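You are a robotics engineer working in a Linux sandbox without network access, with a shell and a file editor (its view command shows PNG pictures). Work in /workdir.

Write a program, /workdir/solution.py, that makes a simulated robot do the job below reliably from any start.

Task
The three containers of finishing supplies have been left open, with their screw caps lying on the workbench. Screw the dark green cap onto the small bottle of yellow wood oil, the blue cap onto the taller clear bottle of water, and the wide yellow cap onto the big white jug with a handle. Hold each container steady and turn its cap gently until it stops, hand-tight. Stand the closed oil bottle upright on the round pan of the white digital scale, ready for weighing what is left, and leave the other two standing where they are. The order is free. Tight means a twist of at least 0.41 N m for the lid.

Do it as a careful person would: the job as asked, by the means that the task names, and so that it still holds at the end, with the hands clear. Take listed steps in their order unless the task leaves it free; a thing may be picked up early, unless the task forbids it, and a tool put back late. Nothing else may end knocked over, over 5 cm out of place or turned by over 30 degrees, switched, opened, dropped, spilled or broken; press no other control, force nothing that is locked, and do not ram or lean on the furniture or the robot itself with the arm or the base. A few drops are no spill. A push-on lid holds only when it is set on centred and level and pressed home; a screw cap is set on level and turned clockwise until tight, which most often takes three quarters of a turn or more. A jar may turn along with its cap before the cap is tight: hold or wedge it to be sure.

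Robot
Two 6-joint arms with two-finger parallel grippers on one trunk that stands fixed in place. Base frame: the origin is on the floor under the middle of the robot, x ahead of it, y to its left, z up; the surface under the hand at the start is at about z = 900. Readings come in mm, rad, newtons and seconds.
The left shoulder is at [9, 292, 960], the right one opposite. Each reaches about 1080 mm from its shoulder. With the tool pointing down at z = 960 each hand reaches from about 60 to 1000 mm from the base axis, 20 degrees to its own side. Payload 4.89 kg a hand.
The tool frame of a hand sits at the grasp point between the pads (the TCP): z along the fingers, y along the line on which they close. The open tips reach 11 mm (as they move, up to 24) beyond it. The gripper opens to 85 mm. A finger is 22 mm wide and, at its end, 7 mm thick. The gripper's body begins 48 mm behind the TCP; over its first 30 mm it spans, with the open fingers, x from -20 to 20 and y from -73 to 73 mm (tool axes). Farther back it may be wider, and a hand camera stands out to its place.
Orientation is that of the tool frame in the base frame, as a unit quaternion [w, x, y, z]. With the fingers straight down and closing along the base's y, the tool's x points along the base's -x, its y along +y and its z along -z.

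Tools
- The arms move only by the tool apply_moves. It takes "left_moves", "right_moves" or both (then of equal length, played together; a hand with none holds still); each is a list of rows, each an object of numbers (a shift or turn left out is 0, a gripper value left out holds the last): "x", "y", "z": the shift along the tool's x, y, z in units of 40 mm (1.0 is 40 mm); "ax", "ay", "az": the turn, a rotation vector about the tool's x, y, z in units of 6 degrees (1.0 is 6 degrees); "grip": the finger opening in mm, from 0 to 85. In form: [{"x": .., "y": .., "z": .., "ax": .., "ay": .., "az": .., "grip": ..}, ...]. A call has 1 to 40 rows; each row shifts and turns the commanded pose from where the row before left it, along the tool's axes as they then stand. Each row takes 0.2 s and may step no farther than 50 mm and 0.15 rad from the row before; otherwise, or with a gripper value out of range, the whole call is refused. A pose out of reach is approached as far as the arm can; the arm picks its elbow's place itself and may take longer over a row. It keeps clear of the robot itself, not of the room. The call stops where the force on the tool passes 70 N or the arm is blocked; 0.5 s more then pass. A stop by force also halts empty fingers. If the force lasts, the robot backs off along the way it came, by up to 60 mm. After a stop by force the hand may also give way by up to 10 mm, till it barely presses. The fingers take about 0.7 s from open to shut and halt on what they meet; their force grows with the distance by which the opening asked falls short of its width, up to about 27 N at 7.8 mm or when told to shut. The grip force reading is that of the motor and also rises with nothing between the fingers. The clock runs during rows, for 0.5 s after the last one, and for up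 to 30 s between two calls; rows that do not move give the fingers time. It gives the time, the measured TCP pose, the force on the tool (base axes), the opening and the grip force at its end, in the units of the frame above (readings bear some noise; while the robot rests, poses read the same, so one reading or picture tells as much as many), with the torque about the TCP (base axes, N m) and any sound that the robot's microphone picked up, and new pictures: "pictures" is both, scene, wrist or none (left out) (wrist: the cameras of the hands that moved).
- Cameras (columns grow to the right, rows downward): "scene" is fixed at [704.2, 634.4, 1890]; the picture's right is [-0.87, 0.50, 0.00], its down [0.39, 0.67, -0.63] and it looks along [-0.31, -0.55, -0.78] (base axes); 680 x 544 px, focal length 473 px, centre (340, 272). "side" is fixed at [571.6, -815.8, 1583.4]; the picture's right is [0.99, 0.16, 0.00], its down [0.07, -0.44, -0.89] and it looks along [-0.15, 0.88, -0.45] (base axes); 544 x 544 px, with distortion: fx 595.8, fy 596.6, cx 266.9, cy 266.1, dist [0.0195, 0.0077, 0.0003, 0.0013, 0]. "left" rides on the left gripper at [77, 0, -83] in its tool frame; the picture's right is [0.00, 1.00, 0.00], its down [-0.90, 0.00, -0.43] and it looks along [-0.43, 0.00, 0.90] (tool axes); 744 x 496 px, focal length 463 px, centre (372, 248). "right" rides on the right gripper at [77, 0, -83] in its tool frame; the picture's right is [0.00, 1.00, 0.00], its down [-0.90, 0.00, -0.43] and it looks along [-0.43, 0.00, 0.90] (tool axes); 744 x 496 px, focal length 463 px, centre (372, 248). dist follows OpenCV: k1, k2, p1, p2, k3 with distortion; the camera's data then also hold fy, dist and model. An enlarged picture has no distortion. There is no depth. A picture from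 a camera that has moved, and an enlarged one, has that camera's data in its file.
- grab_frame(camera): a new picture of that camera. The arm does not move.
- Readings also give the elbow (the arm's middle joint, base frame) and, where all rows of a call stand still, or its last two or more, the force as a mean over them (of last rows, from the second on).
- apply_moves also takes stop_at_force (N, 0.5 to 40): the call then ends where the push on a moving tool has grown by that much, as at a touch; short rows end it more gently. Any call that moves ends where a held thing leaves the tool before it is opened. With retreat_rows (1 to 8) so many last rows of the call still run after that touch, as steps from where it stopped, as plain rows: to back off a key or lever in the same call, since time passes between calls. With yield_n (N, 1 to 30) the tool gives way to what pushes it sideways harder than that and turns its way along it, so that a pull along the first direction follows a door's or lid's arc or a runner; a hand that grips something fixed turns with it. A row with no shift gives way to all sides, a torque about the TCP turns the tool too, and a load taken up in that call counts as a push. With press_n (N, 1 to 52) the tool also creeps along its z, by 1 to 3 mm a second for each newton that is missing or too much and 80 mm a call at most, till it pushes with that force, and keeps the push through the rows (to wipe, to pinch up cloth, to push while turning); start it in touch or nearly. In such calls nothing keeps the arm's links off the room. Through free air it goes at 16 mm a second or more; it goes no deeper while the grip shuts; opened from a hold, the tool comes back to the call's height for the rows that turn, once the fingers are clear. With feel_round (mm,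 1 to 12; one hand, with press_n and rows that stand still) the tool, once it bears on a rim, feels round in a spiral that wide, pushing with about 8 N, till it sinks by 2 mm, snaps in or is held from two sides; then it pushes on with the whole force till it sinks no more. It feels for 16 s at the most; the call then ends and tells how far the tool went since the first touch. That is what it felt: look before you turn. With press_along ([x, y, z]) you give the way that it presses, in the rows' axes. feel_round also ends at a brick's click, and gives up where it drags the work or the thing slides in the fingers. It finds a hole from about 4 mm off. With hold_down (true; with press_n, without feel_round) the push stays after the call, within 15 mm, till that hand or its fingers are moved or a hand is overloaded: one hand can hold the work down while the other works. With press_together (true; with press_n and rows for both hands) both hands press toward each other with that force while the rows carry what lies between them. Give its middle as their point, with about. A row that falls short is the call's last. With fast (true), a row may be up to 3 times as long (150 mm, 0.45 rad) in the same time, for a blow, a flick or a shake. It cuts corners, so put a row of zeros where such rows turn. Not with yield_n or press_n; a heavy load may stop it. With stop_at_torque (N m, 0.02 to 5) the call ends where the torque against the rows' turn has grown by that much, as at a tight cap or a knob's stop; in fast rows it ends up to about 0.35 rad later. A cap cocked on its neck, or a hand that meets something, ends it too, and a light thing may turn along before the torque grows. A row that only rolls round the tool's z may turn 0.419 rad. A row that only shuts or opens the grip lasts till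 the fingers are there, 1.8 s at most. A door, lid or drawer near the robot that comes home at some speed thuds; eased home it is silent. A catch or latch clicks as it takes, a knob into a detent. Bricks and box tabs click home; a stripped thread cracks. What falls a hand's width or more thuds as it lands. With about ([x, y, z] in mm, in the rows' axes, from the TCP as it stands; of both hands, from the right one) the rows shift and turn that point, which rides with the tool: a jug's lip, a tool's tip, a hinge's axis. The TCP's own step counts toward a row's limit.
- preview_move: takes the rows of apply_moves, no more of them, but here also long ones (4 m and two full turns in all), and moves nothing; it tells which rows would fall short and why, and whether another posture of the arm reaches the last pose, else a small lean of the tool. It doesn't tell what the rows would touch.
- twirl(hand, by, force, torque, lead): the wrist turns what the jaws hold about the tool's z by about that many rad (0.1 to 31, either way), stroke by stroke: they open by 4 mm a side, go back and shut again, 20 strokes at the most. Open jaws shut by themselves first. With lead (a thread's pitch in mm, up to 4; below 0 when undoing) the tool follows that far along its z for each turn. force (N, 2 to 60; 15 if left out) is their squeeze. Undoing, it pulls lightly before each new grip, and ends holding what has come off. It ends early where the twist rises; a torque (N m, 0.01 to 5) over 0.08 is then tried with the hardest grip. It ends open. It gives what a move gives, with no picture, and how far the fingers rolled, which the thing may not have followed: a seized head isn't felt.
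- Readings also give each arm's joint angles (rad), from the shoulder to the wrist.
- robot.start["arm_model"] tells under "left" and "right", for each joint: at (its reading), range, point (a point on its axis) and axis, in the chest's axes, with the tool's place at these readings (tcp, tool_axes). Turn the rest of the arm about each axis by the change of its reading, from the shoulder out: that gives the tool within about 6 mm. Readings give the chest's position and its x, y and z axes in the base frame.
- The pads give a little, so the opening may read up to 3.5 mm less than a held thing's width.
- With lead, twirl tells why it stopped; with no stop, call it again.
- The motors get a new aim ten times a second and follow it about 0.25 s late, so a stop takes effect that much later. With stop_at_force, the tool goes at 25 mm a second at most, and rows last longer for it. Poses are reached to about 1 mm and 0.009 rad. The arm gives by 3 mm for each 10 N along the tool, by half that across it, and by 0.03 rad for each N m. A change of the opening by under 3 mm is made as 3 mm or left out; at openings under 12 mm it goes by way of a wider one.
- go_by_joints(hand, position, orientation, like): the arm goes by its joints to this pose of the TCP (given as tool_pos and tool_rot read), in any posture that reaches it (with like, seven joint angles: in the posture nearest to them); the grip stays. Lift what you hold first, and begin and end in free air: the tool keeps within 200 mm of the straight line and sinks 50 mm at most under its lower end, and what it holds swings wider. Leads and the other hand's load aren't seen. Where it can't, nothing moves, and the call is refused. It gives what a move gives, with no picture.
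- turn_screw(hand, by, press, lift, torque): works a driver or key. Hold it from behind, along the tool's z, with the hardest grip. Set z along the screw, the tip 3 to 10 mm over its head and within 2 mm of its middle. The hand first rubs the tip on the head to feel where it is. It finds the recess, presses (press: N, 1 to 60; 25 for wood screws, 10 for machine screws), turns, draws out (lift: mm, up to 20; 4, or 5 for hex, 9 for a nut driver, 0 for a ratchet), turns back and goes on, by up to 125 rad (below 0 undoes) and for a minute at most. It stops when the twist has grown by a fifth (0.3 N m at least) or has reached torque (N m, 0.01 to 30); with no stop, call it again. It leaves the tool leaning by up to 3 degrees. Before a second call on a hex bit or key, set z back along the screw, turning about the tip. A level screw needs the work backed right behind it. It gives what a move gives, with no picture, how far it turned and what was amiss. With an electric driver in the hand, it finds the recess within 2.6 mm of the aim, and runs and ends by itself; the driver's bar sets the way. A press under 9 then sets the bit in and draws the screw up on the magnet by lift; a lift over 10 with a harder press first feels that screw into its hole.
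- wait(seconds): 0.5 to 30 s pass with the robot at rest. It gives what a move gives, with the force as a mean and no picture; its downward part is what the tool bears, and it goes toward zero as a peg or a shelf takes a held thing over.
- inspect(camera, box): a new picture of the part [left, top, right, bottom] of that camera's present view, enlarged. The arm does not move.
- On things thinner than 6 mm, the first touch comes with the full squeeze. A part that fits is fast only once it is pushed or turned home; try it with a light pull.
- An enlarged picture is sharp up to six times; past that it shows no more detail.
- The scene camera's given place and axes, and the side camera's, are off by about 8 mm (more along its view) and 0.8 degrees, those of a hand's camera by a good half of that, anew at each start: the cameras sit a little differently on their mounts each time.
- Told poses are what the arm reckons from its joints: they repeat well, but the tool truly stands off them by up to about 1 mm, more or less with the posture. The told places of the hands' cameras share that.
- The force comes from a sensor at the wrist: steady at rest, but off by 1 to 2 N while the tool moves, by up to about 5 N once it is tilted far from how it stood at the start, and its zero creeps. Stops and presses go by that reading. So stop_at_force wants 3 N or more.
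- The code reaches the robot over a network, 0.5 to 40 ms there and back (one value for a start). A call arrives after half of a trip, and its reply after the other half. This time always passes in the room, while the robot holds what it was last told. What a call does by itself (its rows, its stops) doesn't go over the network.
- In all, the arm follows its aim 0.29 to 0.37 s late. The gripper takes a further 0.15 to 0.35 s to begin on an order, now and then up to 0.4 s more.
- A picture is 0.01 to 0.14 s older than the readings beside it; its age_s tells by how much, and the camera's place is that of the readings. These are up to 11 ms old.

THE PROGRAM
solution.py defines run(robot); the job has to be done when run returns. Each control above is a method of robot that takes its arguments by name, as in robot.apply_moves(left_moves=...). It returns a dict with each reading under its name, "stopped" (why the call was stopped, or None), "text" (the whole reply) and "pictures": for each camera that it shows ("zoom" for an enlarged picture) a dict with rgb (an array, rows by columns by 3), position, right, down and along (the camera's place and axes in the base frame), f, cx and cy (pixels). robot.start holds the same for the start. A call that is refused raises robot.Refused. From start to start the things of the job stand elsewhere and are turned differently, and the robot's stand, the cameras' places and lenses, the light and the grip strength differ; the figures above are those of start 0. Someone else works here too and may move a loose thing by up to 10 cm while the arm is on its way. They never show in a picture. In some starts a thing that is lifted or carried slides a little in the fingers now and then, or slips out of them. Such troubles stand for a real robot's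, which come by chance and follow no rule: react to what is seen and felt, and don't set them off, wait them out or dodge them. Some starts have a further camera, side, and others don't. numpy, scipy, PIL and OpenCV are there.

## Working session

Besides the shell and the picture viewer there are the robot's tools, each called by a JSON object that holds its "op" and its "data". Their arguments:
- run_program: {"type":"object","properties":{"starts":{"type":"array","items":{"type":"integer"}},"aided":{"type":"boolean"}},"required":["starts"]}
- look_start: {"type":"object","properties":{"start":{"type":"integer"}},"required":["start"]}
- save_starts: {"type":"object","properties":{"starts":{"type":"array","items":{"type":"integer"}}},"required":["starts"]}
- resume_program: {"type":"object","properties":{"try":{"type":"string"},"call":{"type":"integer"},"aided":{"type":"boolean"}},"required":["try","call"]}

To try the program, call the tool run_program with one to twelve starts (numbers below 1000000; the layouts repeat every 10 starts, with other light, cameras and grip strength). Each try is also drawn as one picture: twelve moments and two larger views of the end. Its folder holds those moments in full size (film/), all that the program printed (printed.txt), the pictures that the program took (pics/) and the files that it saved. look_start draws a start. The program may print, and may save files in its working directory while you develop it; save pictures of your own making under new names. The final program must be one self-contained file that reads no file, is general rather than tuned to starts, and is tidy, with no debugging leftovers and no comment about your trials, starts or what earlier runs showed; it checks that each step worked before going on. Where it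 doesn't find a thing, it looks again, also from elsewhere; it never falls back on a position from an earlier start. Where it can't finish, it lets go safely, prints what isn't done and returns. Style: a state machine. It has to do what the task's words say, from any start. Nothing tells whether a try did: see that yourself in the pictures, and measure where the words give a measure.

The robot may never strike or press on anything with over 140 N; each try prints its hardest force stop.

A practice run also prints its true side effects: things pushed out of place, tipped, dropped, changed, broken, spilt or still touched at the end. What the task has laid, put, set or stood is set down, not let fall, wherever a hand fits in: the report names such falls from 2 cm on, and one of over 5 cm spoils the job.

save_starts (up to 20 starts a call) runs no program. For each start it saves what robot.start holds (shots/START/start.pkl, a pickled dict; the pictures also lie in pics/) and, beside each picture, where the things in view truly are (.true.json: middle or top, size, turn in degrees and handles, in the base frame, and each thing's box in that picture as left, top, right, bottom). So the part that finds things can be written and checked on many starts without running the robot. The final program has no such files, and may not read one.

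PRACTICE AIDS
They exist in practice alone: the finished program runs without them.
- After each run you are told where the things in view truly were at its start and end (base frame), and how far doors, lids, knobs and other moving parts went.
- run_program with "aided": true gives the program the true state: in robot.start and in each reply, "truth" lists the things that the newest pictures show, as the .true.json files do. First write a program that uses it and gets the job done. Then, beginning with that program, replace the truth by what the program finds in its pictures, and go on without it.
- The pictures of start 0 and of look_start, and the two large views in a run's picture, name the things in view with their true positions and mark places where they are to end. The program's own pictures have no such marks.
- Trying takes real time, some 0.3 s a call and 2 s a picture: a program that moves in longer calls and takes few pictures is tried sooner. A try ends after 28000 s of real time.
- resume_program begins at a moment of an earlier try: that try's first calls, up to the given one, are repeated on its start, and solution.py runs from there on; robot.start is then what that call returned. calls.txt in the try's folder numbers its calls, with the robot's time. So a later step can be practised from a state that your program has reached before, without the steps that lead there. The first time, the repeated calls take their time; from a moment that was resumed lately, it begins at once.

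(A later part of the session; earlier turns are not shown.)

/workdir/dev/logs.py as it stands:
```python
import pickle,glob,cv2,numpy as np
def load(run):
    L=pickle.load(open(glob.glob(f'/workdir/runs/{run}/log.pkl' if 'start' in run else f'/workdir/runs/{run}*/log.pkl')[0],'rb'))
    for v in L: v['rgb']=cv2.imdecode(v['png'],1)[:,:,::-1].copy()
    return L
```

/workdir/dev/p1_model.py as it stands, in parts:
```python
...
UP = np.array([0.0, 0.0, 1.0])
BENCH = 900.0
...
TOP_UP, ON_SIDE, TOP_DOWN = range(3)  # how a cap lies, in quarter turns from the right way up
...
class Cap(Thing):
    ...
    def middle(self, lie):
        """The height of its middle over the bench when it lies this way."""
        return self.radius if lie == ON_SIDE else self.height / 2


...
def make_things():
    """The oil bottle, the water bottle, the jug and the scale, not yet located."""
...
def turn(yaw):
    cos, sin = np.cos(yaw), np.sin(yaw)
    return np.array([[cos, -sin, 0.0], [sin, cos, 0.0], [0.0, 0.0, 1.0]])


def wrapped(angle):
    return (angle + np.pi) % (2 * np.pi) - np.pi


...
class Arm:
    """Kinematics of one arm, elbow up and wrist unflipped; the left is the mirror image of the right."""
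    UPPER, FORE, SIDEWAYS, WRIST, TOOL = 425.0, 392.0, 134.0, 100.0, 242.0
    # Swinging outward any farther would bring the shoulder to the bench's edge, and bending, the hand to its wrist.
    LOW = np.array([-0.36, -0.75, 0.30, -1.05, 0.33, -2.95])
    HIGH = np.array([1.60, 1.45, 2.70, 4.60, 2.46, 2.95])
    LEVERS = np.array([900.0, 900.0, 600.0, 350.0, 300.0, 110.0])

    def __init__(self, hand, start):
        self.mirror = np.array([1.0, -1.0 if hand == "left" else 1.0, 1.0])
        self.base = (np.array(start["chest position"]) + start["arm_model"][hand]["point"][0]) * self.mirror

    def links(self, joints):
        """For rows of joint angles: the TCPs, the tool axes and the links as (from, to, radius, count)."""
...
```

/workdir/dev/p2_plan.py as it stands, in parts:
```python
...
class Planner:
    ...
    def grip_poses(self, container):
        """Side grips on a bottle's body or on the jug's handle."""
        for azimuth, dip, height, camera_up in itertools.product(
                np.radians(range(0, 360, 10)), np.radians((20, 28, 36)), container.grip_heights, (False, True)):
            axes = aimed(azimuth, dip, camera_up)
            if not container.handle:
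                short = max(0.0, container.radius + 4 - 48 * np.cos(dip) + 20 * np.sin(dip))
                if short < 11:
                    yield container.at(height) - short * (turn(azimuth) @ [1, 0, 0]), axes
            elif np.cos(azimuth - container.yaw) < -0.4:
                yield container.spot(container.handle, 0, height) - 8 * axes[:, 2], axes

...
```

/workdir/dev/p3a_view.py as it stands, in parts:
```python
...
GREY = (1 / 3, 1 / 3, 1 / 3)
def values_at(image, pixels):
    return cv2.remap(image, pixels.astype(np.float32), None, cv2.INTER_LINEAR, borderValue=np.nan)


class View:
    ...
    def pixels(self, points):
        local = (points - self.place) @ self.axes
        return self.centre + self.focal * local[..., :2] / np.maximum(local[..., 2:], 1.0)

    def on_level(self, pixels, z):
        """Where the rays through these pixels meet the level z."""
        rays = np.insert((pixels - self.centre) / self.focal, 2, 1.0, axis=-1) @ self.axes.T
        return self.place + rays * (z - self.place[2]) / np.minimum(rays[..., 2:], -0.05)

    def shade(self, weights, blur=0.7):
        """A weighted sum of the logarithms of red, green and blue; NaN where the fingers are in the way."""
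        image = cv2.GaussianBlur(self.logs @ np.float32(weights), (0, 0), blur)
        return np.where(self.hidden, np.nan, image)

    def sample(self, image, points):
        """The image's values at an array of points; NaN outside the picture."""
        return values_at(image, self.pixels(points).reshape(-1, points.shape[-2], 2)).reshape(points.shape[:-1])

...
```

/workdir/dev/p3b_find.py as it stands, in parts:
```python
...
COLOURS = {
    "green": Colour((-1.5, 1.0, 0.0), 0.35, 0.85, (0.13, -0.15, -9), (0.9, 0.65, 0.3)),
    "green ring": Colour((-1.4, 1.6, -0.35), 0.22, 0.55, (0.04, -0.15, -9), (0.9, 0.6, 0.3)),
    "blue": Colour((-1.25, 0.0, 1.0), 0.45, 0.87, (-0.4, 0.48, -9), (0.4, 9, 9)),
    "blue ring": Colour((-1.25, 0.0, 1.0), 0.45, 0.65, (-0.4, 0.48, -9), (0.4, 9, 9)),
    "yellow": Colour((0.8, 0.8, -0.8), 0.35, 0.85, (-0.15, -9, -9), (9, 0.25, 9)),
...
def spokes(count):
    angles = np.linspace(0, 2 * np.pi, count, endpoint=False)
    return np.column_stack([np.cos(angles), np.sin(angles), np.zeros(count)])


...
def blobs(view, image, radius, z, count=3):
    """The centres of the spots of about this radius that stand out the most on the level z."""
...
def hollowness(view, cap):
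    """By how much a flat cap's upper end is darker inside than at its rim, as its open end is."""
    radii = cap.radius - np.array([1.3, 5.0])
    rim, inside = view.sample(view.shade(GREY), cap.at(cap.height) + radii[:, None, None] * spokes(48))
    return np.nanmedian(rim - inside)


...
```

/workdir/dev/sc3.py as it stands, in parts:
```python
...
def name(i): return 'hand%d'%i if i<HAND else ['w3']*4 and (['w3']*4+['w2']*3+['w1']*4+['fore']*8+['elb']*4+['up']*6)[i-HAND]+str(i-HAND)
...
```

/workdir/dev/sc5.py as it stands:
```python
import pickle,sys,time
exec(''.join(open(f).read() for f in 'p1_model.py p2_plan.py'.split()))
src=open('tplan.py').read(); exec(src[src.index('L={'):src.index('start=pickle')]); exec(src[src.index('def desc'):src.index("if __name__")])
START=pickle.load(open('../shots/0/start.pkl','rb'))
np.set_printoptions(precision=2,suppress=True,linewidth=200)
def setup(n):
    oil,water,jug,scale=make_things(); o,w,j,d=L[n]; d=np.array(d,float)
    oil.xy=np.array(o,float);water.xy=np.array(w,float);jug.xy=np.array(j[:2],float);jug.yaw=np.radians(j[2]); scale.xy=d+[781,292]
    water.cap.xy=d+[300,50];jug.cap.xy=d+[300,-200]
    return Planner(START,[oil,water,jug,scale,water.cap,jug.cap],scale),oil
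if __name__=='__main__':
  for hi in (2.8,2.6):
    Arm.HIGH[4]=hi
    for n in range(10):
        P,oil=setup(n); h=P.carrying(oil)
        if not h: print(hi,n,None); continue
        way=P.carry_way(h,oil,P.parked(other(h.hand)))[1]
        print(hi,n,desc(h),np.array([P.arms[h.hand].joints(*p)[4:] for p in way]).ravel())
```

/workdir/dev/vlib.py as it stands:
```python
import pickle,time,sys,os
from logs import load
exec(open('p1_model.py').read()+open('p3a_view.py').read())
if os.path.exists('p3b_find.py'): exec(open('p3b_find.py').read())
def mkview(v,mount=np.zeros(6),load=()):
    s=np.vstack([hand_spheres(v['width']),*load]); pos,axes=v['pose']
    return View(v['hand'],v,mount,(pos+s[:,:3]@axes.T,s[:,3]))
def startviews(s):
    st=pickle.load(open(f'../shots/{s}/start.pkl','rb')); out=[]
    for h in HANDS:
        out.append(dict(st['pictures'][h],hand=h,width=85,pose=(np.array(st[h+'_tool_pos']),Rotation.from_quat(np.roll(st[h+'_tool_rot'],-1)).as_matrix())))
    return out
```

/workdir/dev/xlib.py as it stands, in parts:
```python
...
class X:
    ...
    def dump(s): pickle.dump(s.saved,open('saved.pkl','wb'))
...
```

```bash
cd /workdir/dev; sed -i 's/4.60, 2.46, 2.95/4.60, 2.485, 2.95/' p1_model.py; sed -i 's/np.radians((20, 28, 36)), container.grip_heights/np.radians((20, 28, 38)), container.grip_heights/' p2_plan.py; sed -i 's/for hi in (2.8,2.6):/for hi in (2.485,):/' sc5.py; python sc5.py; cd ../runs; for s in 50 52 53 55; do echo == $s; cut -c1-150 017_start$s/printed.txt | uniq -c; done
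```

```text
2.485 0 left az170 dip38 h72 up grip s31 [ 1.41  0.13  2.12 -0.5   2.42 -2.06  2.42 -2.06  2.24 -2.48]
2.485 1 left az-140 dip38 h72 up grip s31 [ 1.09  0.42  1.81 -0.19  2.46 -1.29  2.46 -1.29  2.46 -1.28]
2.485 2 left az-170 dip38 h72 up grip s32 [ 1.41  0.13  2.17 -0.56  2.34 -2.29  2.34 -2.29  2.43 -2.02]
2.485 3 left az80 dip38 h72 up grip s22 [ 2.44 -1.17  2.48 -1.46  2.47 -1.78  2.47 -1.78  2.38 -2.17]
2.485 4 left az140 dip38 h72 up grip s31 [ 1.73 -0.13  2.24 -0.67  2.46 -1.85  2.46 -1.85  2.35 -2.27]
2.485 5 left az-150 dip38 h72 up grip s29 [ 1.31  0.21  1.92 -0.29  2.45 -1.24  2.45 -1.24  2.48 -1.57]
2.485 6 left az-150 dip38 h72 up grip s31 [1.14 0.37 0.67 1.4  1.28 2.9  1.28 2.9  1.15 2.78]
2.485 7 left az-120 dip38 h72 up grip s30 [0.83 0.79 0.67 1.7  1.06 2.69 1.06 2.69 1.03 2.65]
2.485 8 left az-70 dip38 h72 up grip s24 [0.77 2.21 0.77 2.21 0.79 2.26 0.79 2.26 0.83 2.36]
2.485 9 left az-120 dip38 h72 up grip s30 [0.84 0.77 0.66 1.64 1.01 2.63 1.01 2.63 1.05 2.67]
== 50
      1 dropped dark green cap from [ 360.  180. 1007.]
      1 Setback in steady_container: test drop
      4 Setback in set_cap: the dark green cap does not go over the neck
      1 Not done: the dark green cap is not tight on the oil bottle.
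      1 Not done: the blue cap is not tight on the water bottle.
      1 Not done: the yellow cap is not tight on the jug.
      1 Not done: the oil bottle does not stand on the scale's pan.
      1 cpu 189 s, real 2870 s, 140 pictures, 1277 moves, clock 2450
== 52
      1 dropped dark green cap from [ 470. -196. 1058.]
      1 Setback in steady_container: test drop
      1 The dark green cap is on the oil bottle, at 0.64 N m.
      1 dropped blue cap from [ 510.   84. 1058.]
      1 Setback in steady_container: test drop
      4 Setback in set_cap: the blue cap does not go over the neck
      1 The blue cap is on the water bottle, at 0.68 N m.
      1 dropped yellow cap from [ 490.  144. 1082.]
      1 Setback in steady_container: test drop
      1 Setback in tighten: the jug is not to be seen
      1 The yellow cap is on the jug, at 0.98 N m.
      1 Done: all three caps are tight and the oil bottle stands on the scale.
      1 cpu 109 s, real 2566 s, 134 pictures, 987 moves, clock 2070
== 53
      1 dropped dark green cap from [ 558. -265. 1076.]
      1 Setback in steady_container: test drop
      1 The dark green cap is on the oil bottle, at 0.58 N m.
      1 dropped blue cap from [ 498.   15. 1006.]
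      1 Setback in steady_container: test drop
      1 Setback in set_cap: the blue cap does not go over the neck
      1 The blue cap is on the water bottle, at 0.78 N m.
      1 dropped yellow cap from [ 498.   35. 1065.]
      1 Setback in steady_container: test drop
      1 Setback in fetch_cap: the yellow cap is not to be seen
      1 The yellow cap is on the jug, at 1.08 N m.
      1 Done: all three caps are tight and the oil bottle stands on the scale.
      1 cpu 72 s, real 1998 s, 107 pictures, 763 moves, clock 1493
== 55
      1 dropped dark green cap from [ 520.  336. 1023.]
      1 Setback in steady_container: test drop
      1 The dark green cap is on the oil bottle, at 0.63 N m.
      1 dropped blue cap from [ 420.  176. 1029.]
      1 Setback in steady_container: test drop
      1 Setback in fetch_cap: the fingers missed the blue cap
      1 Not done: the blue cap is not tight on the water bottle.
      1 Not done: the yellow cap is not tight on the jug.
      1 cpu 101 s, real 1467 s, 95 pictures, 608 moves, clock 1226
```

```bash
cd /workdir/dev; cat ev.py show.py why.py
```

```text
import sys,numpy as np
from logs import load
def true_of(v,name,near=None):
    key={'oil bottle':'wood oil','water bottle':'clean water','jug':'water jug','scale':'scale pan'}.get(name); out=[]
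    for t in v['truth'] or []:
        c=np.array(t.get('centre',t.get('top')),float)
        if key and t['name'].endswith(key): return c,t['yaw']
        if not key and t['name']=='lid' and near is not None and np.linalg.norm(c[:2]-near)<30: return c,0
    return None,None
if __name__=='__main__':
    L=load(sys.argv[1]); a,b=(int(x) for x in sys.argv[2:4]) if len(sys.argv)>3 else (0,999)
    for i,v in enumerate(L):
        if not a<=i<b: continue
        out=[]
        for n,r in v.get('found',{}).items():
            s=n.split()[-2][:3]+'C' if 'cap' in n else n[:3]
            if r is None: out.append('-'+s); continue
            c,y=true_of(v,n,r[0]); e='?'+str(r[0].round().astype(int).tolist()) if c is None else '(%.1f,%.1f)'%tuple(r[0]-c[:2])
            out.append(s+e+('y%.0f'%((np.degrees(r[1])-y+180)%360-180) if n=='jug' and c is not None else ''))
        w=[x for x in v['where'] if x not in('view','view_from','look_at','run','<listcomp>')]
        print(i,v['hand'][0],v['pose'][0].round().astype(int).tolist(),w[0] if w else '',' '.join(out))
import sys
from logs import *
def sheet(L,idx,out,cols=3,sc=0.7):
    ims=[]
    for i in idx:
        im=cv2.resize(L[i]['rgb'][:,:,::-1],None,fx=sc,fy=sc,interpolation=cv2.INTER_AREA); cv2.putText(im,str(i),(5,20),0,0.7,(0,255,255),2); ims.append(im)
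    while len(ims)%cols: ims.append(ims[0]*0)
    cv2.imwrite(out,np.vstack([np.hstack(ims[k:k+cols]) for k in range(0,len(ims),cols)]))
if __name__=='__main__':
    L=load(sys.argv[1]); sheet(L,[int(a) for a in sys.argv[2].split(',')],'tmp/s.png',int(sys.argv[3]) if len(sys.argv)>3 else 3,float(sys.argv[4]) if len(sys.argv)>4 else 0.7)
from vlib import *
import warnings; warnings.simplefilter('ignore')
def why(v,name,xy=None,mark=None):
    view=mkview(v,v['mount']); m,foot=v['marks'][name]; m=mark or Mark(*m); im=view.shade(COLOURS[m.colour].weights)
    xy=np.array(xy if xy is not None else v['belief'][name][0]); z=foot+m.height
    vis=np.isfinite(view.sample(im,np.array([*xy,z])+(m.radius+3)*spokes(24)[None])).mean(); out=f'{name} vis {vis:.2f} px {view.pixels(np.array([*xy,z])).round()}'
    for sc,p in candidates(view,im,m,z,xy-15,xy+15,1):
        p,fit=refine(view,im,m,p); out+=f' share {sc:.2f} fit {fit:.2f} err {np.round(p[:2]-xy,1)} tint {np.round(tint(view,m,p,v["wood"]),2)}'
        if name=='jug': out+=' outline %.2f'%jug_yaw(view,p)[1]
    return out
if __name__=='__main__':
    L=load(sys.argv[1]); N={'oil':'oil bottle','wat':'water bottle','jug':'jug','sca':'scale','gre':'dark green cap','blu':'blue cap','yel':'yellow cap'}
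    for a in sys.argv[2:]:
        i,n=a.split(':'); print(i,why(L[int(i)],N[n]))
```

```bash
cd /workdir/dev; cat vlib.py; cat > lie.py <<'E'
from vlib import *
import warnings; warnings.simplefilter('ignore')
L=load(sys.argv[1]); a,b=(int(x) for x in sys.argv[2:4]) if len(sys.argv)>3 else (0,999)
caps={c.cap.name:(k,c.cap) for k,c in enumerate(make_things()[:3])}
for i,v in enumerate(L):
    if not a<=i<b: continue
    for n,r in v.get('found',{}).items():
        if n not in caps or not v['lies'][caps[n][0]][1]: continue
        k,cap=caps[n]; w=[x for x in v['where'] if x not in('view','view_from','look_at','run','<listcomp>')]
        ref=r[0] if r else v['belief'][n][0]
        T=[t for t in v['truth'] or [] if t['name']=='lid' and abs(max(t['size'])-2*cap.radius)<6 and ref is not None and np.linalg.norm(np.array(t['centre'][:2])-ref)<40]
        tt=' '.join(f"true {t['centre']} yaw {t['yaw']} tilt {t['tilt']}" for t in T)
        if r is None:
            if T: print(i,n[:6],w[0],'MISS',tt)
            continue
        cap.xy=r[0]; h=hollowness(mkview(v,v['mount']),cap)
        print(i,n[:6],w[0],'before',v['lies'][k][0],'now',r[2],r[0].round(),'yaw %.0f'%np.degrees(wrapped(r[1])),'hollow %.2f'%h,tt)
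E
python lie.py 017_start50 0 75
```

```text
import pickle,time,sys,os
from logs import load
exec(open('p1_model.py').read()+open('p3a_view.py').read())
if os.path.exists('p3b_find.py'): exec(open('p3b_find.py').read())
def mkview(v,mount=np.zeros(6),load=()):
    s=np.vstack([hand_spheres(v['width']),*load]); pos,axes=v['pose']
    return View(v['hand'],v,mount,(pos+s[:,:3]@axes.T,s[:,3]))
def startviews(s):
    st=pickle.load(open(f'../shots/{s}/start.pkl','rb')); out=[]
    for h in HANDS:
        out.append(dict(st['pictures'][h],hand=h,width=85,pose=(np.array(st[h+'_tool_pos']),Rotation.from_quat(np.roll(st[h+'_tool_rot'],-1)).as_matrix())))
    return out
18 dark g look_over before 0 now 1 [325. 151.] yaw 68 hollow -0.32 
20 dark g fetch_cap before 1 now 0 [325. 158.] yaw 68 hollow 0.11 true [327.0, 156.0, 908.0] yaw 1.0 tilt 180
21 dark g fetch_cap before 0 now 0 [328. 155.] yaw 68 hollow 1.00 true [327.0, 156.0, 908.0] yaw 1.0 tilt 180
22 dark g fetch_cap before 2 now 2 [328. 154.] yaw 68 hollow 0.43 true [327.0, 156.0, 908.0] yaw 1.0 tilt 180
23 dark g look_over before 1 now 0 [359. 222.] yaw 30 hollow 0.21 true [359.0, 218.0, 917.0] yaw -60.0 tilt 90
25 dark g fetch_cap before 0 now 0 [359. 219.] yaw 30 hollow 0.14 true [359.0, 218.0, 917.0] yaw -60.0 tilt 90
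26 dark g fetch_cap before 0 now 0 [362. 223.] yaw 30 hollow 0.08 true [359.0, 218.0, 917.0] yaw -60.0 tilt 90
30 dark g look_over before 0 now 0 [357. 222.] yaw 60 hollow 0.26 true [357.0, 217.0, 917.0] yaw -61.0 tilt 90
32 dark g fetch_cap before 0 now 0 [357. 219.] yaw 60 hollow 0.18 true [357.0, 217.0, 917.0] yaw -61.0 tilt 90
33 dark g fetch_cap before 0 now 0 [359. 222.] yaw 60 hollow 0.06 true [357.0, 217.0, 917.0] yaw -61.0 tilt 90
37 dark g look_over before 0 now 0 [447. 277.] yaw 60 hollow 0.17 
39 dark g fetch_cap before 0 now 0 [448. 278.] yaw 60 hollow 0.15 true [447.0, 276.0, 917.0] yaw -62.0 tilt 90
40 dark g fetch_cap before 0 now 0 [451. 280.] yaw 60 hollow 0.13 true [447.0, 276.0, 917.0] yaw -62.0 tilt 90
44 dark g look_over before 0 now 0 [477. 282.] yaw 45 hollow 0.17 
46 dark g fetch_cap before 0 now 0 [474. 273.] yaw 45 hollow -0.04 true [475.0, 276.0, 917.0] yaw -61.0 tilt 90
47 dark g fetch_cap before 0 now 0 [474. 274.] yaw 45 hollow -0.00 true [475.0, 276.0, 917.0] yaw -61.0 tilt 90
48 dark g fetch_cap before 0 now 0 [470. 272.] yaw 45 hollow 0.04 true [475.0, 276.0, 917.0] yaw -61.0 tilt 90
52 dark g look_over MISS true [299.0, -73.0, 917.0] yaw -14.0 tilt 90
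53 dark g look_over before 0 now 0 [296. -77.] yaw -105 hollow -0.01 
54 dark g fetch_cap before 0 now 1 [300. -74.] yaw -104 hollow 0.08 true [299.0, -73.0, 917.0] yaw -14.0 tilt 90
55 dark g fetch_cap before 1 now 1 [300. -74.] yaw -102 hollow 0.18 true [299.0, -73.0, 917.0] yaw -14.0 tilt 90
56 dark g look_over MISS true [300.0, -78.0, 908.0] yaw 62.0 tilt 180
57 dark g look_over before 0 now 0 [300. -74.] yaw -104 hollow 0.48 
58 dark g fetch_cap before 0 now 0 [303. -79.] yaw -104 hollow 0.27 true [300.0, -78.0, 908.0] yaw 62.0 tilt 180
59 dark g fetch_cap before 2 now 2 [302. -80.] yaw -104 hollow 0.34 true [300.0, -78.0, 908.0] yaw 62.0 tilt 180
60 dark g look_over MISS true [297.0, -79.0, 917.0] yaw -164.0 tilt 90
61 dark g look_over before 1 now 0 [294. -81.] yaw -75 hollow 0.05 
62 dark g fetch_cap before 0 now 1 [298. -80.] yaw -76 hollow 0.03 true [297.0, -79.0, 917.0] yaw -164.0 tilt 90
63 dark g fetch_cap before 1 now 1 [298. -80.] yaw -76 hollow 0.05 true [297.0, -79.0, 917.0] yaw -164.0 tilt 90
64 dark g look_over MISS true [359.0, -199.0, 908.0] yaw -71.0 tilt 0
65 dark g look_over before 0 now 0 [ 359. -197.] yaw -31 hollow 0.02 
66 dark g fetch_cap before 0 now 0 [ 360. -200.] yaw -31 hollow -0.01 true [359.0, -199.0, 908.0] yaw -71.0 tilt 0
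67 dark g look_over MISS true [359.0, -199.0, 908.0] yaw -71.0 tilt 0
68 dark g look_over before 0 now 0 [ 359. -197.] yaw 165 hollow 0.03 
69 dark g fetch_cap before 0 now 0 [ 359. -200.] yaw 165 hollow 0.01 true [359.0, -199.0, 908.0] yaw -71.0 tilt 0
70 dark g look_over MISS true [359.0, -200.0, 908.0] yaw -71.0 tilt 0
71 dark g look_over before 0 now 0 [ 359. -198.] yaw 165 hollow 0.03 
72 dark g fetch_cap before 0 now 0 [ 359. -200.] yaw 165 hollow 0.01 true [359.0, -200.0, 908.0] yaw -71.0 tilt 0
73 dark g look_over MISS true [359.0, -200.0, 908.0] yaw -71.0 tilt 0
74 dark g look_over before 0 now 0 [ 358. -198.] yaw 165 hollow 0.02 
```

```bash
cd /workdir/dev; cat > crop.py <<'E'
from vlib import *
import warnings; warnings.simplefilter('ignore')
def crops(items,out='tmp/s.png',cols=8,size=170):
    ims=[]
    for v,p,label in items:
        view=mkview(v,v.get('mount',np.zeros(6))); c=view.pixels(np.array(p,float)); s=view.focal/np.linalg.norm(p-view.place)*45
        M=np.array([[2*s/size,0,c[0]-s],[0,2*s/size,c[1]-s]]); im=cv2.warpAffine(v['rgb'][:,:,::-1],M,(size,size),flags=cv2.INTER_CUBIC|cv2.WARP_INVERSE_MAP)
        im=np.clip(im*1.4,0,255).astype(np.uint8); cv2.putText(im,label,(3,14),0,0.45,(0,255,255),1); ims.append(im)
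    while len(ims)%cols: ims.append(ims[0]*0)
    cv2.imwrite(out,np.vstack([np.hstack(ims[k:k+cols]) for k in range(0,len(ims),cols)]))
def samples(runs):
    caps={c.cap.name:(k,c.cap) for k,c in enumerate(make_things()[:3])}; S=[]
    for run in runs:
        L=load(run); last={}
        for i,v in enumerate(L):
            for n,r in v.get('found',{}).items():
                if n not in caps or not v['lies'][caps[n][0]][1]: continue
                k,cap=caps[n]; ref=r[0] if r else v['belief'][n][0]
                T=[t for t in v['truth'] or [] if t['name']=='lid' and abs(max(t['size'])-2*cap.radius)<6 and ref is not None and np.linalg.norm(np.array(t['centre'][:2])-ref)<40]
                if len(T)==1: S.append(dict(run=run,i=i,v=v,cap=cap,t=T[0],close='fetch_cap' in v['where']))
    return S
if __name__=='__main__':
    S=samples(['017_start%d'%s for s in range(50,56)]); pickle.dump([{k:(x if k!='cap' else x.name) for k,x in s.items()} for s in S],open('tmp/lie.pkl','wb'))
    seen=set(); I=[]
    for s in S:
        key=(s['run'],tuple(np.round(np.array(s['t']['centre'])/8)),s['t']['tilt'],tuple(np.round(s['v']['pose'][0]/30)))
        if s['close'] and key not in seen: seen.add(key); I.append((s['v'],np.array(s['t']['centre']),f"{s['run'][-2:]}/{s['i']} t{s['t']['tilt']}"))
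    print(len(S),len(I)); crops(I[:64])
E
python crop.py
```

```text
187 85
```

View /workdir/dev/tmp/s.png

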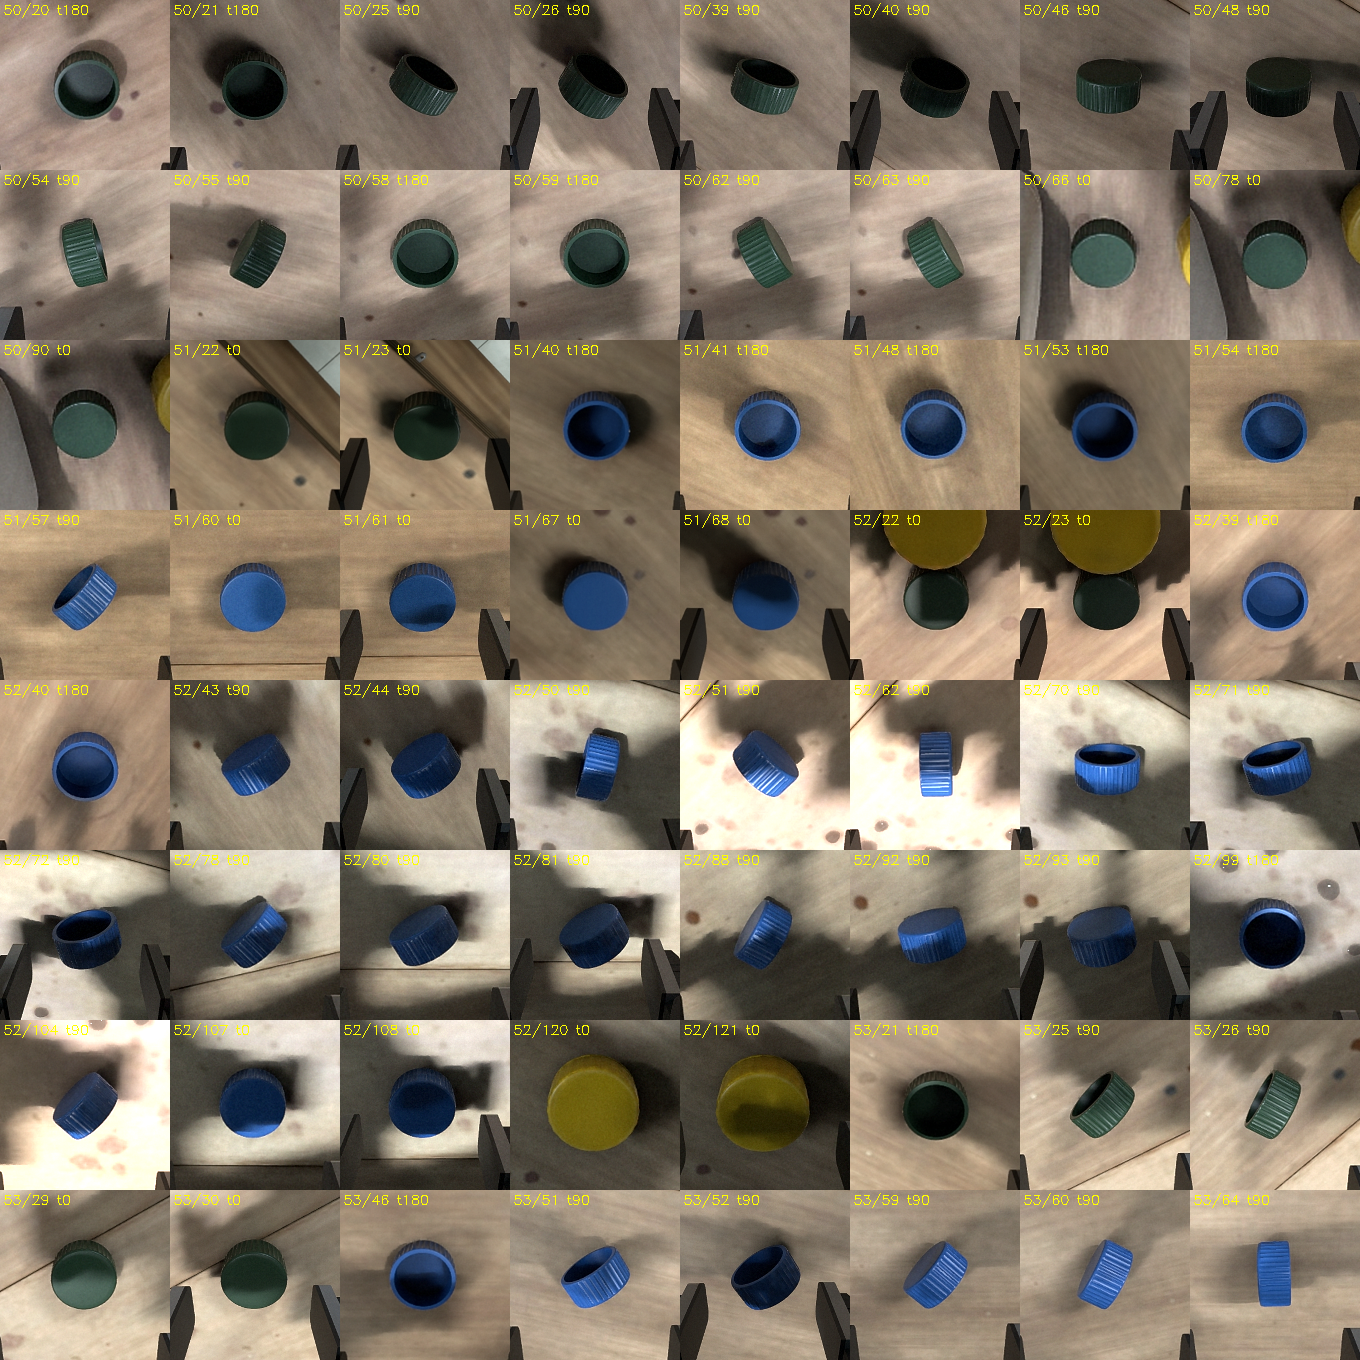

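```bash
cd /workdir/dev; cat > lie2.py <<'E'
from vlib import *
import warnings; warnings.simplefilter('ignore')
np.set_printoptions(precision=2,suppress=True,linewidth=200)
S=pickle.load(open('tmp/lie.pkl','rb')); caps={c.cap.name:c.cap for c in make_things()[:3]}
def fit_outline(view, image, cap, spot, lie):
    ring, ways = cap.radius * spokes(32), spokes(72)[:, :2]
    rims = np.vstack([ring + side * cap.height / 2 * UP for side in (-1, 1)])[:, ::-1 if lie == ON_SIDE else 1]
    steps = np.linspace(-1, 1, 9)
    grid = np.array(list(itertools.product(0.6 * cap.radius * steps, 0.6 * cap.radius * steps, 1.4 * steps if lie == ON_SIDE else [0])))
    centre = view.on_level(view.pixels(spot), BENCH + cap.middle(lie))
    best, scale = np.array([*centre[:2], 0.0]), view.focal / np.linalg.norm(centre - view.place)
    for spread, margin in ((1.0, 3.0), (0.35, 1.5), (0.12, 1.0)):
        trials = best + spread * grid
        centres = np.insert(trials[:, :2], 2, centre[2], axis=1)[:, None]
        turns = Rotation.from_rotvec(trials[:, 2:] * UP).as_matrix().transpose(0, 2, 1)
        middles = view.pixels(centres)
        support = ((view.pixels(centres + rims @ turns) - middles) @ ways.T).max(axis=1)
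        reach = (support[..., None] / np.maximum(ways @ ways.T, 1e-3)).min(axis=1)
        inside, outside = (values_at(image, middles + (reach + side * max(margin * scale, 2))[..., None] * ways) for side in (-1, 1))
        contrast = np.nan_to_num((inside - outside) / COLOURS[cap.top.colour].contrast)
        scores = np.tanh(contrast).mean(axis=1)
        index = scores.argmax()
        best = trials[index]
    return scores[index], centres[index, 0], best[2], np.clip(2 * contrast[index], 0, 1).mean()
def hollow(view, cap, centre, axis):
    axis = axis * np.sign(axis @ (view.place - centre)); facing = axis @ (view.place - centre) / np.linalg.norm(view.place - centre)
    ring = spokes(48) @ Rotation.align_vectors(axis, UP)[0].as_matrix().T
    radii = cap.radius - np.array([1.3, 5.0])
    rim, inside = view.sample(view.shade(GREY), centre + cap.height / 2 * axis + radii[:, None, None] * ring)
    return np.nanmedian(rim - inside), facing
if __name__=='__main__':
  seen=set()
  for s in S:
    v=s['v']; key=(s['run'],tuple(np.round(np.array(s['t']['centre'])/8)),s['t']['tilt'],tuple(np.round(v['pose'][0]/30)))
    if key in seen: continue
    seen.add(key); cap=caps[s['cap']]; view=mkview(v,v['mount']); c=np.array(s['t']['centre']); im=view.shade(COLOURS[cap.top.colour].weights)
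    B=blobs(view,im,cap.radius,BENCH+cap.radius); k=int(np.argmin([np.linalg.norm(view.pixels(b)-view.pixels(c)) for b in B]))
    f,o=(fit_outline(view,im,cap,B[k],l) for l in (TOP_UP,ON_SIDE)); w=f if f[0]>o[0] else o
    ok=(f[0]>o[0])==(s['t']['tilt']!=90)
    h=hollow(view,cap,w[1],UP if w is f else turn(w[2])[:,0])
    print(f"{s['run'][-2:]}/{s['i']} {cap.name[:6]} d{np.linalg.norm(view.place-c):.0f} t{s['t']['tilt']} blob{k} flat {f[0]:.2f} side {o[0]:.2f} share {w[3]:.2f} err {np.linalg.norm(w[1][:2]-c[:2]):.1f} hol {h[0]:.2f} face {h[1]:.2f}",'' if ok else 'WRONG')
E
python lie2.py > tmp/lie2.txt; sort -k4,4 -s tmp/lie2.txt | sed 's/dark g/green/; s/blue c/blue/' | sort -k4,4 -s | cut -c1-100
```

```text
51/61 blue d140 t0 blob0 flat 0.96 side 0.66 share 1.00 err 1.8 hol 0.15 face 0.87 
53/30 green d141 t0 blob0 flat 0.91 side 0.59 share 0.99 err 0.9 hol 0.00 face 0.86 
53/70 blue d142 t0 blob0 flat 0.96 side 0.66 share 1.00 err 0.5 hol 0.07 face 0.86 
51/23 green d149 t0 blob0 flat 0.81 side 0.71 share 0.90 err 0.9 hol 0.13 face 0.84 
51/68 blue d150 t0 blob0 flat 0.94 side 0.66 share 1.00 err 0.5 hol 0.06 face 0.85 
52/23 green d152 t0 blob0 flat 0.73 side 0.56 share 0.79 err 0.7 hol 0.14 face 0.84 
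52/108 blue d157 t0 blob0 flat 0.96 side 0.63 share 1.00 err 2.2 hol 0.21 face 0.86 
55/38 green d161 t0 blob0 flat 0.89 side 0.63 share 0.99 err 0.8 hol 0.14 face 0.86 
51/60 blue d182 t0 blob0 flat 0.97 side 0.69 share 1.00 err 1.6 hol 0.08 face 0.93 
53/29 green d183 t0 blob0 flat 0.93 side 0.57 share 1.00 err 0.9 hol -0.10 face 0.92 
53/69 blue d183 t0 blob0 flat 0.96 side 0.73 share 1.00 err 0.5 hol 0.09 face 0.92 
51/22 green d191 t0 blob1 flat 0.90 side 0.60 share 1.00 err 0.6 hol 0.16 face 0.91 
51/67 blue d191 t0 blob0 flat 0.91 side 0.74 share 1.00 err 0.6 hol 0.08 face 0.90 
52/22 green d193 t0 blob0 flat 0.74 side 0.69 share 0.84 err 0.3 hol 0.08 face 0.91 
52/107 blue d197 t0 blob0 flat 0.93 side 0.73 share 1.00 err 2.3 hol 0.16 face 0.91 
55/37 green d202 t0 blob0 flat 0.89 side 0.63 share 1.00 err 0.9 hol 0.08 face 0.91 
50/78 green d292 t0 blob1 flat 0.23 side 0.34 share 0.36 err 163.9 hol -0.00 face 0.02 WRONG
50/90 green d292 t0 blob2 flat 0.17 side 0.35 share 0.36 err 164.3 hol 0.03 face 0.03 WRONG
50/66 green d366 t0 blob0 flat 0.33 side 0.44 share 0.50 err 96.2 hol 0.09 face 0.36 WRONG
51/58 blue d524 t0 blob0 flat 0.99 side 0.69 share 1.00 err 2.7 hol 0.02 face 0.99 
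50/64 green d537 t0 blob0 flat 0.27 side 0.41 share 0.42 err 498.6 hol -0.03 face 0.02 WRONG
52/120 yellow d195 t0 blob0 flat 0.93 side 0.57 share 1.00 err 1.6 hol 0.10 face 0.92 
52/121 yellow d159 t0 blob0 flat 0.86 side 0.48 share 0.97 err 1.8 hol 0.30 face 0.86 
53/97 yellow d187 t0 blob0 flat 0.64 side 0.54 share 0.84 err 1.0 hol 0.13 face 0.92 
53/98 yellow d150 t0 blob0 flat 0.59 side 0.45 share 0.75 err 0.7 hol 0.31 face 0.87 
50/58 green d189 t180 blob0 flat 0.91 side 0.66 share 1.00 err 1.1 hol 0.86 face 0.91 
50/21 green d190 t180 blob0 flat 0.78 side 0.67 share 0.96 err 0.1 hol 1.36 face 0.91 
51/40 blue d190 t180 blob0 flat 0.95 side 0.81 share 1.00 err 0.5 hol 1.17 face 0.91 
51/54 blue d191 t180 blob0 flat 0.96 side 0.77 share 1.00 err 1.9 hol 0.80 face 0.93 
51/41 blue d192 t180 blob0 flat 0.93 side 0.77 share 1.00 err 1.1 hol 0.98 face 0.93 
51/53 blue d192 t180 blob0 flat 0.92 side 0.76 share 1.00 err 1.1 hol 1.55 face 0.90 
52/39 blue d192 t180 blob0 flat 0.97 side 0.75 share 1.00 err 0.7 hol 0.91 face 0.91 
53/46 blue d198 t180 blob0 flat 0.93 side 0.72 share 1.00 err 1.0 hol 0.92 face 0.93 
55/56 blue d198 t180 blob0 flat 0.94 side 0.72 share 1.00 err 0.6 hol 0.77 face 0.91 
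50/20 green d200 t180 blob0 flat 0.83 side 0.56 share 1.00 err 0.3 hol 1.38 face 0.92 
50/59 green d200 t180 blob0 flat 0.89 side 0.72 share 1.00 err 1.2 hol 0.83 face 0.91 
53/21 green d201 t180 blob0 flat 0.88 side 0.70 share 1.00 err 0.4 hol 1.26 face 0.92 
52/40 blue d203 t180 blob0 flat 0.94 side 0.74 share 1.00 err 0.6 hol 0.89 face 0.91 
52/99 blue d206 t180 blob0 flat 0.89 side 0.72 share 1.00 err 2.0 hol 1.16 face 0.93 
55/57 blue d208 t180 blob0 flat 0.94 side 0.71 share 1.00 err 0.5 hol 0.82 face 0.92 
55/28 green d212 t180 blob0 flat 0.89 side 0.69 share 1.00 err 0.9 hol 1.12 face 0.92 
51/48 blue d234 t180 blob0 flat 0.94 side 0.75 share 1.00 err 1.1 hol 1.24 face 0.92 
51/38 blue d524 t180 blob0 flat 0.98 side 0.63 share 1.00 err 2.0 hol 0.50 face 0.99 
50/56 green d528 t180 blob2 flat 0.29 side 0.40 share 0.40 err 668.8 hol -0.01 face 0.01 WRONG
55/53 blue d537 t180 blob0 flat 0.98 side 0.60 share 1.00 err 0.5 hol 0.46 face 0.99 
53/84 yellow d187 t180 blob0 flat 0.91 side 0.52 share 1.00 err 1.7 hol 0.93 face 0.92 
53/85 yellow d199 t180 blob0 flat 0.83 side 0.38 share 0.99 err 1.6 hol 0.92 face 0.93 
53/52 blue d131 t90 blob0 flat 0.60 side 0.96 share 1.00 err 0.3 hol 0.89 face 0.44 
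50/48 green d139 t90 blob0 flat 0.63 side 0.85 share 0.96 err 1.7 hol 0.12 face 0.55 
50/40 green d140 t90 blob0 flat 0.68 side 0.85 share 0.95 err 0.5 hol 0.90 face 0.52 
50/26 green d141 t90 blob0 flat 0.63 side 0.91 share 1.00 err 1.2 hol 0.80 face 0.47 
52/72 blue d146 t90 blob0 flat 0.63 side 0.89 share 1.00 err 1.6 hol 1.35 face 0.49 
52/93 blue d146 t90 blob0 flat 0.64 side 0.94 share 1.00 err 1.6 hol -0.00 face 0.51 
52/81 blue d147 t90 blob0 flat 0.57 side 0.92 share 1.00 err 0.9 hol 0.00 face 0.46 
52/44 blue d148 t90 blob0 flat 0.65 side 0.98 share 1.00 err 0.7 hol 0.02 face 0.45 
55/62 blue d148 t90 blob0 flat 0.55 side 0.93 share 1.00 err 0.9 hol 0.07 face 0.40 
53/64 blue d174 t90 blob0 flat 0.39 side 0.99 share 1.00 err 0.6 hol 0.05 face 0.02 
53/25 green d175 t90 blob0 flat 0.45 side 0.95 share 1.00 err 1.9 hol 1.27 face 0.28 
53/51 blue d175 t90 blob0 flat 0.49 side 0.98 share 1.00 err 0.9 hol 0.91 face 0.34 
53/59 blue d175 t90 blob0 flat 0.46 side 0.91 share 1.00 err 0.5 hol -0.01 face 0.27 
50/25 green d180 t90 blob0 flat 0.46 side 0.84 share 0.94 err 1.1 hol 1.19 face 0.36 
50/62 green d180 t90 blob1 flat 0.41 side 0.79 share 0.99 err 1.2 hol 0.01 face 0.21 
50/39 green d181 t90 blob0 flat 0.51 side 0.81 share 0.91 err 0.3 hol 1.21 face 0.41 
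50/54 green d182 t90 blob1 flat 0.36 side 0.94 share 1.00 err 1.3 hol 0.53 face 0.13 
50/46 green d183 t90 blob1 flat 0.58 side 0.83 share 0.96 err 2.0 hol 0.09 face 0.45 
53/65 blue d183 t90 blob0 flat 0.40 side 0.99 share 1.00 err 1.3 hol 0.24 face 0.12 
51/57 blue d184 t90 blob0 flat 0.48 side 0.98 share 1.00 err 1.1 hol 0.54 face 0.26 
53/26 green d184 t90 blob1 flat 0.36 side 0.94 share 1.00 err 1.7 hol 0.76 face 0.18 
53/60 blue d184 t90 blob0 flat 0.42 side 0.86 share 1.00 err 0.8 hol -0.02 face 0.18 
52/43 blue d187 t90 blob0 flat 0.50 side 0.97 share 1.00 err 0.6 hol 0.03 face 0.33 
52/71 blue d188 t90 blob0 flat 0.55 side 0.93 share 1.00 err 1.2 hol 1.32 face 0.39 
52/92 blue d188 t90 blob0 flat 0.58 side 0.95 share 1.00 err 1.7 hol 0.03 face 0.39 
52/50 blue d189 t90 blob0 flat 0.42 side 0.95 share 1.00 err 1.6 hol 0.41 face 0.10 
52/80 blue d189 t90 blob0 flat 0.48 side 0.88 share 0.98 err 0.9 hol 0.03 face 0.35 
55/75 blue d189 t90 blob0 flat 0.35 side 0.93 share 1.00 err 1.3 hol 0.15 face 0.09 
55/67 blue d190 t90 blob0 flat 0.40 side 0.94 share 1.00 err 1.0 hol 0.14 face 0.10 
50/63 green d191 t90 blob1 flat 0.40 side 0.79 share 1.00 err 1.1 hol -0.01 face 0.20 
55/61 blue d191 t90 blob0 flat 0.46 side 0.91 share 1.00 err 1.2 hol 0.07 face 0.30 
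52/62 blue d193 t90 blob0 flat 0.37 side 0.97 share 1.00 err 1.0 hol 0.06 face 0.03 
52/51 blue d194 t90 blob0 flat 0.48 side 0.93 share 1.00 err 1.3 hol 0.04 face 0.31 
52/104 blue d195 t90 blob0 flat 0.41 side 0.88 share 1.00 err 0.8 hol 0.04 face 0.28 
55/33 green d195 t90 blob1 flat 0.47 side 0.92 share 1.00 err 1.0 hol 0.96 face 0.29 
52/70 blue d197 t90 blob0 flat 0.58 side 0.95 share 1.00 err 1.7 hol 1.44 face 0.40 
52/78 blue d198 t90 blob0 flat 0.48 side 0.89 share 0.99 err 1.2 hol 0.00 face 0.27 
52/88 blue d199 t90 blob0 flat 0.40 side 0.86 share 1.00 err 1.6 hol -0.10 face 0.21 
55/34 green d203 t90 blob2 flat 0.38 side 0.92 share 1.00 err 0.9 hol 0.78 face 0.19 
55/66 blue d203 t90 blob0 flat 0.61 side 0.98 share 1.00 err 0.8 hol 0.41 face 0.39 
50/55 green d231 t90 blob0 flat 0.42 side 0.83 share 0.99 err 1.5 hol 0.02 face 0.19 
51/55 blue d511 t90 blob0 flat 0.55 side 0.98 share 1.00 err 1.6 hol 0.07 face 0.06 
50/60 green d518 t90 blob2 flat 0.26 side 0.38 share 0.39 err 665.8 hol 0.02 face 0.00 
50/52 green d519 t90 blob2 flat 0.23 side 0.34 share 0.36 err 561.0 hol nan face 0.00 
52/89 blue d533 t90 blob0 flat 0.69 side 0.98 share 1.00 err 2.1 hol 0.55 face 0.20 
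52/85 blue d534 t90 blob0 flat 0.57 side 0.98 share 1.00 err 1.6 hol 0.44 face 0.13 
50/23 green d631 t90 blob2 flat 0.68 side 0.97 share 1.00 err 0.6 hol 0.74 face 0.40 
53/89 yellow d189 t90 blob0 flat 0.32 side 0.62 share 0.81 err 0.4 hol 0.02 face 0.39 
53/93 yellow d189 t90 blob0 flat 0.40 side 0.84 share 0.97 err 0.6 hol 0.10 face 0.21 
```

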